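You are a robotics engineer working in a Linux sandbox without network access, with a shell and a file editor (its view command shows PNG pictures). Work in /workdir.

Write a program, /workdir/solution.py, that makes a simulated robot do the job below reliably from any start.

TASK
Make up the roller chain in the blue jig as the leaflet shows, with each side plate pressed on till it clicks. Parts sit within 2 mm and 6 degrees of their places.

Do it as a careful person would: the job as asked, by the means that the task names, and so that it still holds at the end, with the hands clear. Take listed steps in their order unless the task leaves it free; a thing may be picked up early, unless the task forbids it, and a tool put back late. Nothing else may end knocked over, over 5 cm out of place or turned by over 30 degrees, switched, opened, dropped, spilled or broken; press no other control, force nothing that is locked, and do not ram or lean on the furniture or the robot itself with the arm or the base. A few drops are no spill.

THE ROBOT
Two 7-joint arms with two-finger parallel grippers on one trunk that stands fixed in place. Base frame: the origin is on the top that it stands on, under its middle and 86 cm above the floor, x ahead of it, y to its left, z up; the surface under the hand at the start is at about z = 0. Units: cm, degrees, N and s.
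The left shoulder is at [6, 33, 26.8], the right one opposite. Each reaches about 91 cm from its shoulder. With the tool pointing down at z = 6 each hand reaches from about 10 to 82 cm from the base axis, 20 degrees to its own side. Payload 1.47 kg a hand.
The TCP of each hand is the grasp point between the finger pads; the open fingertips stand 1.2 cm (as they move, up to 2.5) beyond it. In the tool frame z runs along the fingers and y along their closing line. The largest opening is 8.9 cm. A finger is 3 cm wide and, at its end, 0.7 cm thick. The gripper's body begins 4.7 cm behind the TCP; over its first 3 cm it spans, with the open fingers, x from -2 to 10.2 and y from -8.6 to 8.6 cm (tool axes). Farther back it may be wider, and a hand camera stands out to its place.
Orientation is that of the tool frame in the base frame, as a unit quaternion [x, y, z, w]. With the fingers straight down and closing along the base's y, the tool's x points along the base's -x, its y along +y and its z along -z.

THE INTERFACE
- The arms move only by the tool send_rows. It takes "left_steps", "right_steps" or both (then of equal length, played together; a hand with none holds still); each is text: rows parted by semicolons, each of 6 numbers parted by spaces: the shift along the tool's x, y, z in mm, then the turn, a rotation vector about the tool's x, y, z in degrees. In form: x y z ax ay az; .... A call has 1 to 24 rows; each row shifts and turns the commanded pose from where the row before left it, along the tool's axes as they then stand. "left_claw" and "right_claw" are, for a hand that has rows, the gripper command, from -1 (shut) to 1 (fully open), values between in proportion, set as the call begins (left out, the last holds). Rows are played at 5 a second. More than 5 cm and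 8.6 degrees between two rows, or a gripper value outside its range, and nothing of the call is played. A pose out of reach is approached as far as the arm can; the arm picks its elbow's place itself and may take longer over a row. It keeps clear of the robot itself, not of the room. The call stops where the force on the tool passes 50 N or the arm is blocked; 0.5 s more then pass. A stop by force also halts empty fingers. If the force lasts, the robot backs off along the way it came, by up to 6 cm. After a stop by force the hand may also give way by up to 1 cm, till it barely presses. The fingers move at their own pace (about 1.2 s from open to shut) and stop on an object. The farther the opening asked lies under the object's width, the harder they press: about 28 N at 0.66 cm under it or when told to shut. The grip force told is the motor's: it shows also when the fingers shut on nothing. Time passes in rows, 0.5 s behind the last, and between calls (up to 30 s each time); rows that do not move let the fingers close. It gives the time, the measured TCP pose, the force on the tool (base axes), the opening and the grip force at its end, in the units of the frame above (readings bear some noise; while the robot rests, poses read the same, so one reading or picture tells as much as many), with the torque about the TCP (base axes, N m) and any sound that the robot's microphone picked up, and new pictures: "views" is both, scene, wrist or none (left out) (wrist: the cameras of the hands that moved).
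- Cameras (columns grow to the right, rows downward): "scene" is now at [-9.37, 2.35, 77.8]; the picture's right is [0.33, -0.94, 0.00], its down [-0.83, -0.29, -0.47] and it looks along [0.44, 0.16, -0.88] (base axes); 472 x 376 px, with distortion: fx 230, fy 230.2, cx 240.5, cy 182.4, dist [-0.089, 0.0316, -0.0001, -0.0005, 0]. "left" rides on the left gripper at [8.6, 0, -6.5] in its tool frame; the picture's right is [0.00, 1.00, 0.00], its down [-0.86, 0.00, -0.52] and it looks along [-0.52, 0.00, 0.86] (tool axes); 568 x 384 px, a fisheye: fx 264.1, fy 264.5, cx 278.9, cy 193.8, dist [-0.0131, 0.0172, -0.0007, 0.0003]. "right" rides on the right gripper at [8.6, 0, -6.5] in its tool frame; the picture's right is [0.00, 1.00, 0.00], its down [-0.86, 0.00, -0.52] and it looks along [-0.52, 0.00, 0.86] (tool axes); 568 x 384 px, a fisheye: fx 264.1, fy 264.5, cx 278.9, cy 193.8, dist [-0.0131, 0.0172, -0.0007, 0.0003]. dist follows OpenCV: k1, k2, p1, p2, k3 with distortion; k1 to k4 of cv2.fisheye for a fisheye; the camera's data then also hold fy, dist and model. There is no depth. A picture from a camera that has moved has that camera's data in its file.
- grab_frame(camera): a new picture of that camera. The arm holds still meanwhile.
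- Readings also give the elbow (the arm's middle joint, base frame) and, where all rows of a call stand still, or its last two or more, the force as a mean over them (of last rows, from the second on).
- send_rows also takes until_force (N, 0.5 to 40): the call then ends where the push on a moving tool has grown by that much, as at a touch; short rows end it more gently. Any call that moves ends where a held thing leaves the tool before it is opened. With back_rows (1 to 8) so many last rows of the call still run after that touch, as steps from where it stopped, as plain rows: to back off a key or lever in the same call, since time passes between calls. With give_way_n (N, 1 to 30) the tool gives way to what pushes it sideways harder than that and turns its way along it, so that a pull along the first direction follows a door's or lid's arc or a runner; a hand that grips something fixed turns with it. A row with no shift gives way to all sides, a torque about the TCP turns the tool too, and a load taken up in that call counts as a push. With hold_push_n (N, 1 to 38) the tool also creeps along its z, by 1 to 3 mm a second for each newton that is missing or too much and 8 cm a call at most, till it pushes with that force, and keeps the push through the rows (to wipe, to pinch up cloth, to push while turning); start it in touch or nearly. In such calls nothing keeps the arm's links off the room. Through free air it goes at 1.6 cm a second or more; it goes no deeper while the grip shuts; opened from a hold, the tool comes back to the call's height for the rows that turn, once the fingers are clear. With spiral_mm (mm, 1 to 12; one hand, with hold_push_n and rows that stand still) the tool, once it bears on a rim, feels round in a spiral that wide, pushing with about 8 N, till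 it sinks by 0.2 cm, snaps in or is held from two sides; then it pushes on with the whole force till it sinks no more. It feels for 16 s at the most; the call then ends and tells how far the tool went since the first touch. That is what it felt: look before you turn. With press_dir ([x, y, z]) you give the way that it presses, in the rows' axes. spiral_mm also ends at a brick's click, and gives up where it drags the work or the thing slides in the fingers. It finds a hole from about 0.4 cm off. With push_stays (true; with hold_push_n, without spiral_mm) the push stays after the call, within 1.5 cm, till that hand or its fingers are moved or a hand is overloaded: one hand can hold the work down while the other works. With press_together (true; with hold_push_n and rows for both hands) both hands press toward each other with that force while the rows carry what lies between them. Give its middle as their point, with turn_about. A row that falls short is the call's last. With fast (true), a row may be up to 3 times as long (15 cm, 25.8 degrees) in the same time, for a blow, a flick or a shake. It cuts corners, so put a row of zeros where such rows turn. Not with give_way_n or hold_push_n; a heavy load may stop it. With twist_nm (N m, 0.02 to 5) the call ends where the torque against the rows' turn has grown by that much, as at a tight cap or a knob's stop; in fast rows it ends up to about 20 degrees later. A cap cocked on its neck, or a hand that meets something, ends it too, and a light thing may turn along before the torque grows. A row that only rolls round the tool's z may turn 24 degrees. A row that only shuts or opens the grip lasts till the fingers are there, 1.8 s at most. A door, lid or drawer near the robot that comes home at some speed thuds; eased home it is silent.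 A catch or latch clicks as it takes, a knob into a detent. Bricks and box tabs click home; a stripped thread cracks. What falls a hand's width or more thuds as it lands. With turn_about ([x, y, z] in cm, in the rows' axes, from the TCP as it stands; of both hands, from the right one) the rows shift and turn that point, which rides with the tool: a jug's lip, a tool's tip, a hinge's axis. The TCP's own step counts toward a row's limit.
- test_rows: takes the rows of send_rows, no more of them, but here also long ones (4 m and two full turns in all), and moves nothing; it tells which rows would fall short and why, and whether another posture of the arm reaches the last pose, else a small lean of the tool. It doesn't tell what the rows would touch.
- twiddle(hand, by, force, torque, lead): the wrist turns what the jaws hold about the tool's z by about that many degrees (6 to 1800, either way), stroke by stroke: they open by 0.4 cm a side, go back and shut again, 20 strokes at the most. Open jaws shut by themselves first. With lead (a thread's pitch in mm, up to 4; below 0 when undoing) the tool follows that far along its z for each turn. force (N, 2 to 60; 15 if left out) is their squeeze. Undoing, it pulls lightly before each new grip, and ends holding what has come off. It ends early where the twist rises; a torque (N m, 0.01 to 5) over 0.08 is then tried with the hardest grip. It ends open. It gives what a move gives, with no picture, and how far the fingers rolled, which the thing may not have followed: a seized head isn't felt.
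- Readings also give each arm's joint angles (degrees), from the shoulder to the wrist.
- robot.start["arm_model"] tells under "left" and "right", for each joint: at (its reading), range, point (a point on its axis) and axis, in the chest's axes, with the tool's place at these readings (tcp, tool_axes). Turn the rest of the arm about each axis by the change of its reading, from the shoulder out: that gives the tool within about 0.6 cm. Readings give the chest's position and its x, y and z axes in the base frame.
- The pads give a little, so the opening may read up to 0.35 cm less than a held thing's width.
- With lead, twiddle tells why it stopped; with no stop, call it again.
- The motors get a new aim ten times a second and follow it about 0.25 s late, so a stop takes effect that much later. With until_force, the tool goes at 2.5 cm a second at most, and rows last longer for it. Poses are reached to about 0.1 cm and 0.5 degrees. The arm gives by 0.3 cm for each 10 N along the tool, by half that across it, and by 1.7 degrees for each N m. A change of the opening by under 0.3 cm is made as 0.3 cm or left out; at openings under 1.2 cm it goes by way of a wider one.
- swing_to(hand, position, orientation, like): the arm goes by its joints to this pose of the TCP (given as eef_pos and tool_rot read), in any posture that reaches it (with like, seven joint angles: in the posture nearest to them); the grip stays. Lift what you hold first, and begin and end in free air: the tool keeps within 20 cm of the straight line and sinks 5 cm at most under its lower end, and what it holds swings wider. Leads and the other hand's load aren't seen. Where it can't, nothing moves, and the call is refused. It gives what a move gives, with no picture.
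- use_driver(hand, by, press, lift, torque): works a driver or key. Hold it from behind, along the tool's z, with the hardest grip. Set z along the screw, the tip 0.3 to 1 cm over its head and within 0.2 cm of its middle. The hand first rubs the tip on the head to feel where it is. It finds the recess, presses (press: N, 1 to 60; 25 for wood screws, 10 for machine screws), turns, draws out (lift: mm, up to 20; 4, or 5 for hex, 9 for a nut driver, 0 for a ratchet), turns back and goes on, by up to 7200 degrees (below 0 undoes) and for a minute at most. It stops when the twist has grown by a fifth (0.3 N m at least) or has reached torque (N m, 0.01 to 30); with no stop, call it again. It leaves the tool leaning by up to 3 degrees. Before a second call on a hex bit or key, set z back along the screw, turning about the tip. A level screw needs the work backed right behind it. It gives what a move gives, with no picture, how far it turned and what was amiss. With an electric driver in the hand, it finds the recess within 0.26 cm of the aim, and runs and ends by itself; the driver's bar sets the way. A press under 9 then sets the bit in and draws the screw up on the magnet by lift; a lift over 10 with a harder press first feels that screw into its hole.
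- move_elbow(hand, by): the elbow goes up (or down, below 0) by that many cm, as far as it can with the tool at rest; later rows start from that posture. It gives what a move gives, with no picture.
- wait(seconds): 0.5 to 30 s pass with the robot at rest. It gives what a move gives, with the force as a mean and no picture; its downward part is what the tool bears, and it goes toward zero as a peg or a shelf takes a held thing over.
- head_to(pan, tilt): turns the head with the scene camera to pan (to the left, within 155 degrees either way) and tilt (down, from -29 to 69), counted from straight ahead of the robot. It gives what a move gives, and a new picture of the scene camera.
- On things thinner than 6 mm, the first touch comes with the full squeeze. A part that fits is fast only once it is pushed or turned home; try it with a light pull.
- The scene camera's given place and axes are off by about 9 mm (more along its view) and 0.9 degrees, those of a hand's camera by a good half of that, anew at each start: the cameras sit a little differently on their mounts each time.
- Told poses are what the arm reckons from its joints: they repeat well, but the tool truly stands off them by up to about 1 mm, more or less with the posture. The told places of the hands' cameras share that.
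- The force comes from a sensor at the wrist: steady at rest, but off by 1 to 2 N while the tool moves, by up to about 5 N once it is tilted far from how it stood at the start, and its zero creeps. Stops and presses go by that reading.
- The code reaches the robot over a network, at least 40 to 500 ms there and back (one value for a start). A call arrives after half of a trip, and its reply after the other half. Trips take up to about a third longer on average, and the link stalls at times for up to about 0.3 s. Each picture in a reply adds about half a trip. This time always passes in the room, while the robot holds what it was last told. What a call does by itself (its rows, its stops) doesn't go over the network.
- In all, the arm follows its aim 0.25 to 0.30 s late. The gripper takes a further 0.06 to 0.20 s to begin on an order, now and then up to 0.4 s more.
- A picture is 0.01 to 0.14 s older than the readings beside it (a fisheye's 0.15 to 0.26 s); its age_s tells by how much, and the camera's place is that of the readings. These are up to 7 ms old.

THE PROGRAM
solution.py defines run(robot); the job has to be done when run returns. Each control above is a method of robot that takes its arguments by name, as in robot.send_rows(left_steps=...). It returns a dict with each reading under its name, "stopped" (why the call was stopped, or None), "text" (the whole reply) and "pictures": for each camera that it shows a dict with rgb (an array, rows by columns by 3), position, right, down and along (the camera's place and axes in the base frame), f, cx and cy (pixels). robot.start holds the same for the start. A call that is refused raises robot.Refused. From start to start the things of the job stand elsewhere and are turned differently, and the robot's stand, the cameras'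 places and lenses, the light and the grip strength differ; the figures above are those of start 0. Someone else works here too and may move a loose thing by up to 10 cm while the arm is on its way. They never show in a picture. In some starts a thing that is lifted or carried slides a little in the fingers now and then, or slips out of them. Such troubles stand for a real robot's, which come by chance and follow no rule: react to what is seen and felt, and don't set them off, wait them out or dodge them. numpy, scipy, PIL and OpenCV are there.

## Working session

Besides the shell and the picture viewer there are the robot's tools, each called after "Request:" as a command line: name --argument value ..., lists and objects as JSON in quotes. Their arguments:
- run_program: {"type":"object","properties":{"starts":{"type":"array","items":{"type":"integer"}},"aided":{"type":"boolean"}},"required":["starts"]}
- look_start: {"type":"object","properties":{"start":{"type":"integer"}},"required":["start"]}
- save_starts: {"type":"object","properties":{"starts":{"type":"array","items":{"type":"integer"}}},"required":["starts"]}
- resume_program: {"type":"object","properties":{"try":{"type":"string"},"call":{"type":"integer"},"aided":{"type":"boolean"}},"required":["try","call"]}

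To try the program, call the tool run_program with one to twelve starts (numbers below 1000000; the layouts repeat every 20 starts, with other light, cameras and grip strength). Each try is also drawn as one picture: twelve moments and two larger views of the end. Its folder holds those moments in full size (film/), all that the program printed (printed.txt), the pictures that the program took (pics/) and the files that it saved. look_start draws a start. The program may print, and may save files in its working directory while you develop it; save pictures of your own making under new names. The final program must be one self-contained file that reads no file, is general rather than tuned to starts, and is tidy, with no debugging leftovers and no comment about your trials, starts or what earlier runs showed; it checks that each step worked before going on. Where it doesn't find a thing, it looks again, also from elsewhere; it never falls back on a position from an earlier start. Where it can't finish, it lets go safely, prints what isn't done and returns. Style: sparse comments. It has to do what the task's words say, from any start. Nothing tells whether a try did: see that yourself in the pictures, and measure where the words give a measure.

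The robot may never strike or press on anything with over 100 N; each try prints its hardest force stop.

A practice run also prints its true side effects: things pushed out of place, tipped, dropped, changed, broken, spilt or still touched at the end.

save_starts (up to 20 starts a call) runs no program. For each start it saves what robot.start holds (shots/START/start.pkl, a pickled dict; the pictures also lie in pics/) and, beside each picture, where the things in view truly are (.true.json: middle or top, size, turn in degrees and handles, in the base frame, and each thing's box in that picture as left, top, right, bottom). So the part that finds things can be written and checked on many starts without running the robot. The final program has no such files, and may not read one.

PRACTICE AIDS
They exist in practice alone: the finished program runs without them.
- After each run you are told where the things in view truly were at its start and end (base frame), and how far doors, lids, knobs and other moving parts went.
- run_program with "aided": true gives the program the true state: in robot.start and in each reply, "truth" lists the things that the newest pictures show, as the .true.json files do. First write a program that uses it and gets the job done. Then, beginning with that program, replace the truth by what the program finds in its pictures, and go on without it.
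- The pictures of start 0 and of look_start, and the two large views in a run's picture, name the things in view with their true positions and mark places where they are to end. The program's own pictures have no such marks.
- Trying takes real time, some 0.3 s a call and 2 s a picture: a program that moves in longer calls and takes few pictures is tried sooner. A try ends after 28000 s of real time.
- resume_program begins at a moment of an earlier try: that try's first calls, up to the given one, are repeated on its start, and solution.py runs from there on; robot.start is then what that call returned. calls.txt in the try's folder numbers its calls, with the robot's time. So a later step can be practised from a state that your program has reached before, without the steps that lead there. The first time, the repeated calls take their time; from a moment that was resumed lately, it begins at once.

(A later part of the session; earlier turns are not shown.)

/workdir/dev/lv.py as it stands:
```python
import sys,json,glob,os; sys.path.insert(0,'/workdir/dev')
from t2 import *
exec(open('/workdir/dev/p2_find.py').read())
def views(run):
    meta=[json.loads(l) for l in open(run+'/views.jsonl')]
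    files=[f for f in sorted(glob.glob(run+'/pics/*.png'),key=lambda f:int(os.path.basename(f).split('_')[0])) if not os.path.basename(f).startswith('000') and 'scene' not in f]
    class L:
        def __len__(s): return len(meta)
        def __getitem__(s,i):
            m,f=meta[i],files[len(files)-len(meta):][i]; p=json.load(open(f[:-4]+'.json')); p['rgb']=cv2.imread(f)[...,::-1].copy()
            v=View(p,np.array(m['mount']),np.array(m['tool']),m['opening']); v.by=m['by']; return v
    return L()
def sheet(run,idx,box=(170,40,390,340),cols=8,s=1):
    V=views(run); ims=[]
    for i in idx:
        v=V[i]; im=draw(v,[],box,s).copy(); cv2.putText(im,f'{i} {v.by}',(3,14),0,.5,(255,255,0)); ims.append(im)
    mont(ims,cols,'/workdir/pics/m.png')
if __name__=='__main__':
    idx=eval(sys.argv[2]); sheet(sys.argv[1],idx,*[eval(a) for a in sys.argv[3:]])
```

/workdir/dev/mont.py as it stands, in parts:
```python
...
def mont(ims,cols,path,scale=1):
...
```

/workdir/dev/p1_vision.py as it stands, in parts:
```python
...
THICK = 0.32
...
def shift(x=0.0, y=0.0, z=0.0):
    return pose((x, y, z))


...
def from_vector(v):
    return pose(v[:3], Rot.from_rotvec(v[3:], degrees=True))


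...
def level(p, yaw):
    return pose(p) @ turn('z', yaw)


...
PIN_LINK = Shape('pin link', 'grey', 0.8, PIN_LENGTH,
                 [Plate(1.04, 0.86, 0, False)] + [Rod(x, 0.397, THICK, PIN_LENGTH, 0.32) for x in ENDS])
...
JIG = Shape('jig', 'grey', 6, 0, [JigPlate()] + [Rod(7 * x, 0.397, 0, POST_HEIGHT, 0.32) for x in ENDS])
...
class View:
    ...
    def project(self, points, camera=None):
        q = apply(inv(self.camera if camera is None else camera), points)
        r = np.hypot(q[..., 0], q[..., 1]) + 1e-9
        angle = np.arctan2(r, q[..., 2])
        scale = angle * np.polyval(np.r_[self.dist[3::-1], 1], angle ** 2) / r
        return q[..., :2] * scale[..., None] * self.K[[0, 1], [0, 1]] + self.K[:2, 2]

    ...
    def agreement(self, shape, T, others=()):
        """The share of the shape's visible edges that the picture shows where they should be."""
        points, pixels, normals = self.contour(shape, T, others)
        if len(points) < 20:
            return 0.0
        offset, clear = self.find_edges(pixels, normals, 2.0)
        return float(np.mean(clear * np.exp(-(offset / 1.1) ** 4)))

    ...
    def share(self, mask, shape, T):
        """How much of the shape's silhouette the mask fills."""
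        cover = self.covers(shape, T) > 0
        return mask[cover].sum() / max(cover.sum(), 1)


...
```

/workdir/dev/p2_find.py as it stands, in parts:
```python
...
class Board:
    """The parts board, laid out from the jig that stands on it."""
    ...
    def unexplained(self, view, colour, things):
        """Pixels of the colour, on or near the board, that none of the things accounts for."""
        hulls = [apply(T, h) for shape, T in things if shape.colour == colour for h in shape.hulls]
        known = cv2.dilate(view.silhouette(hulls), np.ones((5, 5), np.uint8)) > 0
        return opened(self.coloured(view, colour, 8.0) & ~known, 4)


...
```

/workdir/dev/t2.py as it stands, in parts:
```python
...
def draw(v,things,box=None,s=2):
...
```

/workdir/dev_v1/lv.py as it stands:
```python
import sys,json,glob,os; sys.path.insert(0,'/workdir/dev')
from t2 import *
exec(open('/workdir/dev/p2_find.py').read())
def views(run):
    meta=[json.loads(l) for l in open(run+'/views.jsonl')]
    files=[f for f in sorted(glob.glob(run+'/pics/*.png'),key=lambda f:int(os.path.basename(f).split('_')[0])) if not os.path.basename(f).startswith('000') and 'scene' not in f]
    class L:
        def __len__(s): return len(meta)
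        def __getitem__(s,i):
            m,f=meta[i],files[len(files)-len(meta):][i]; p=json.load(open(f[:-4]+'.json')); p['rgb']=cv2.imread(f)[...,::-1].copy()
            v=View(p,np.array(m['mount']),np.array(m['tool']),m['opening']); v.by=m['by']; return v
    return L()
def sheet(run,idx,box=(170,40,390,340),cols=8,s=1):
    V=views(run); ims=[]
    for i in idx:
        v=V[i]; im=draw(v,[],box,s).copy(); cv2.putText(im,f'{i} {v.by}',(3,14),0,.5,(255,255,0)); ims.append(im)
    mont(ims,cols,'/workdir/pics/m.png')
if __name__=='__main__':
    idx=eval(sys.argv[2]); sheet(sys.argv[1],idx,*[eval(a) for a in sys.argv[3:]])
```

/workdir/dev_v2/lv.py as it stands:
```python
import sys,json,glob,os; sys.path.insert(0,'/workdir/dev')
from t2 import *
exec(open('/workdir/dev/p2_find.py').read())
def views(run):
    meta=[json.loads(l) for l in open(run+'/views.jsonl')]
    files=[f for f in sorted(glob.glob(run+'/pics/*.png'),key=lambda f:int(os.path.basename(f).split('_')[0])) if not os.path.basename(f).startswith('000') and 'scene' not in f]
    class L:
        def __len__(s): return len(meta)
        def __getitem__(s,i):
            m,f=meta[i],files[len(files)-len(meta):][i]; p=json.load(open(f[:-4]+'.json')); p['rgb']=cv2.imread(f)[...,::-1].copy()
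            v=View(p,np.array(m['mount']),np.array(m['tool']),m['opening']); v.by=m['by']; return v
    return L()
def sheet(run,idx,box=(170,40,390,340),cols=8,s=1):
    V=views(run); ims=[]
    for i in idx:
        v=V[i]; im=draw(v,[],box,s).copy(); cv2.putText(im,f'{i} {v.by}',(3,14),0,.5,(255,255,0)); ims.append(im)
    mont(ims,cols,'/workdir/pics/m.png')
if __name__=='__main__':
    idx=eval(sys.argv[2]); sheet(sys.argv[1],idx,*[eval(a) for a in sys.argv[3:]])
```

```bash
cd /workdir && cat dev/t2.py | head -40; cat > dev/t11.py <<'EOF'
from lv import *
V=views('/workdir/runs/018_start35'); vs=[V[k] for k in (26,27,28)]
T=from_vector(np.array([31.41,25.95,4.61,-7.37,-6.51,96.67])); jig=level([31.3,26,4.68],89.9)
known=[(JIG,jig),(PIN_LINK,jig@shift(-5.08,0,-THICK))]; b=Board(jig); ims=[]
for v in vs:
    f=b.unexplained(v,'grey',known)
    print(v.agreement(PIN_LINK,T,known), v.share(f,PIN_LINK,T), v.noise, v.agreement(PIN_LINK,known[1][1],known[:1]))
    c=v.project(T[:3,3]).astype(int); box=(c[0]-70,c[1]-70,c[0]+70,c[1]+50)
    ims+=[draw(v,[],box,3)]
for v in vs:
    c=v.project(T[:3,3]).astype(int); box=(c[0]-70,c[1]-70,c[0]+70,c[1]+50)
    ims+=[draw(v,[(PIN_LINK,T)],box,3)]
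mont(ims,3,'/workdir/pics/m.png')
EOF
rm -f pics/m.png; cd dev && python3 t11.py
```

```text
import sys,pickle,time; sys.path.insert(0,'dev')
exec(open('dev/p1_vision.py').read()); from mont import mont
np.set_printoptions(precision=3,suppress=True,linewidth=200)
def load(path):
    o=pickle.load(open(path,'rb'))
    return [(x[0],View(x[1],None,pose(x[2],Rot.from_quat(x[3])),x[4] if len(x)>4 else 8.9)) for x in o]
def draw(v,things,box=None,s=2):
    im=cv2.resize(np.clip((v.rgb/255)**0.7*255,0,255).astype(np.uint8),None,fx=s,fy=s,interpolation=cv2.INTER_CUBIC)
    for k,(sh,T) in enumerate(things):
        p,px,n=v.contour(sh,T,things[:k]+things[k+1:])
        if len(p)==0: continue
        o,c=v.find_edges(px,n,2)
        for q,oo,cc in zip(px,o,c): cv2.circle(im,tuple(np.round((q+.5)*s-.5).astype(int)),1,(0,255,0) if abs(oo)<.8 and cc>.5 else (255,0,0),-1)
    if box: im=im[box[1]*s:box[3]*s,box[0]*s:box[2]*s]
    return im
if __name__=='__main__':
    V=[v for n,v in load('runs/003_start8/out.pkl') if n[0]=='j']
    t=time.time(); J=fit(V,JIG,level([31.3,26,4.6],90),[2,2,1,0,0,3],reaches=(12,12,8,5,3,2,1.5,1.5),calibrate=True); print(time.time()-t)
    print(to_vector(J),to_vector(V[0].mount))
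    for v in V:
        T=fit([v],JIG,J,[.2,.2,.2,.3,.3,.3],reaches=(2,1.5,1.5)); print(round(v.agreement(JIG,J),2),round(v.agreement(JIG,T),2),v.noise,to_vector(inv(J)@T))
    A=load('runs/004_start4/out.pkl')
    V=[A[i][1] for i in (9,10,11,15,17)]
    J=fit(V,JIG,level([36.3,21,4.76],90),[.02,.02,.02,0,0,.1],reaches=(12,12,8,5,3,2,1.5,1.5),calibrate=True); M=V[0].mount; print(to_vector(J),to_vector(M))
    for n,v in A: v.mount=M
    ims=[]
    for i,sh,p,y in [(5,PIN_LINK,[40.8,41,3.26],94),(6,PIN_LINK,[40.8,41,3.26],94),(7,PIN_LINK,[40.8,41,3.26],94),(12,ROLLER_LINK,[37.3,-1,3.26],95),(13,ROLLER_LINK,[37.3,-1,3.26],95),(23,SIDE_PLATE,[25.8,21,4.06],90),(24,SIDE_PLATE,[25.8,21,4.06],90)]:
        v=A[i][1]
        T=fit([v],sh,level(p,y),[.5,.5,0,0,0,5]); T2=fit([v],sh,T,[.5,.5,.5,0,5,5],reaches=(2,1.5,1.5))
        print(A[i][0],sh.name,to_vector(T),round(v.agreement(sh,T),2),to_vector(inv(T)@T2))
        ims.append(draw(v,[(sh,T)],(215,140,345,325),3))
    ims.append(cv2.resize(draw(A[9][1],[(JIG,J)],(150,14,410,384),3),None,fx=.5,fy=.5,interpolation=cv2.INTER_AREA))
    mont(ims,4,'pics/m.png')Traceback (most recent call last):
  File "/workdir/dev/t11.py", line 1, in <module>
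    from lv import *
  File "/workdir/dev/lv.py", line 2, in <module>
    from t2 import *
  File "/workdir/dev/t2.py", line 2, in <module>
    exec(open('dev/p1_vision.py').read()); from mont import mont
         ~~~~^^^^^^^^^^^^^^^^^^^^
FileNotFoundError: [Errno 2] No such file or directory: 'dev/p1_vision.py'
```

View /workdir/pics/m.png

```text
The path /workdir/pics/m.png does not exist. Please provide a valid path.
```

```bash
cd /workdir && python3 dev/t11.py; grep CALIB runs/018_start35/log.txt
```

```text
0.7609665314921263 0.03193960511033682 2.1843338012695312 0.7645502252396881
0.8125612175839917 0.20922915574200315 2.2815093994140625 0.39605547224503584
0.8997566323578937 0.0 2.263916015625 0.5652576966570134
CALIBRATED [31.25 25.95 4.73 0.00 0.00 89.89] [-0.27 -0.25 -0.46 -0.28 0.37 0.27] [0.98 0.97 0.93 0.95 0.94 0.94 0.88 0.83 0.99]
```

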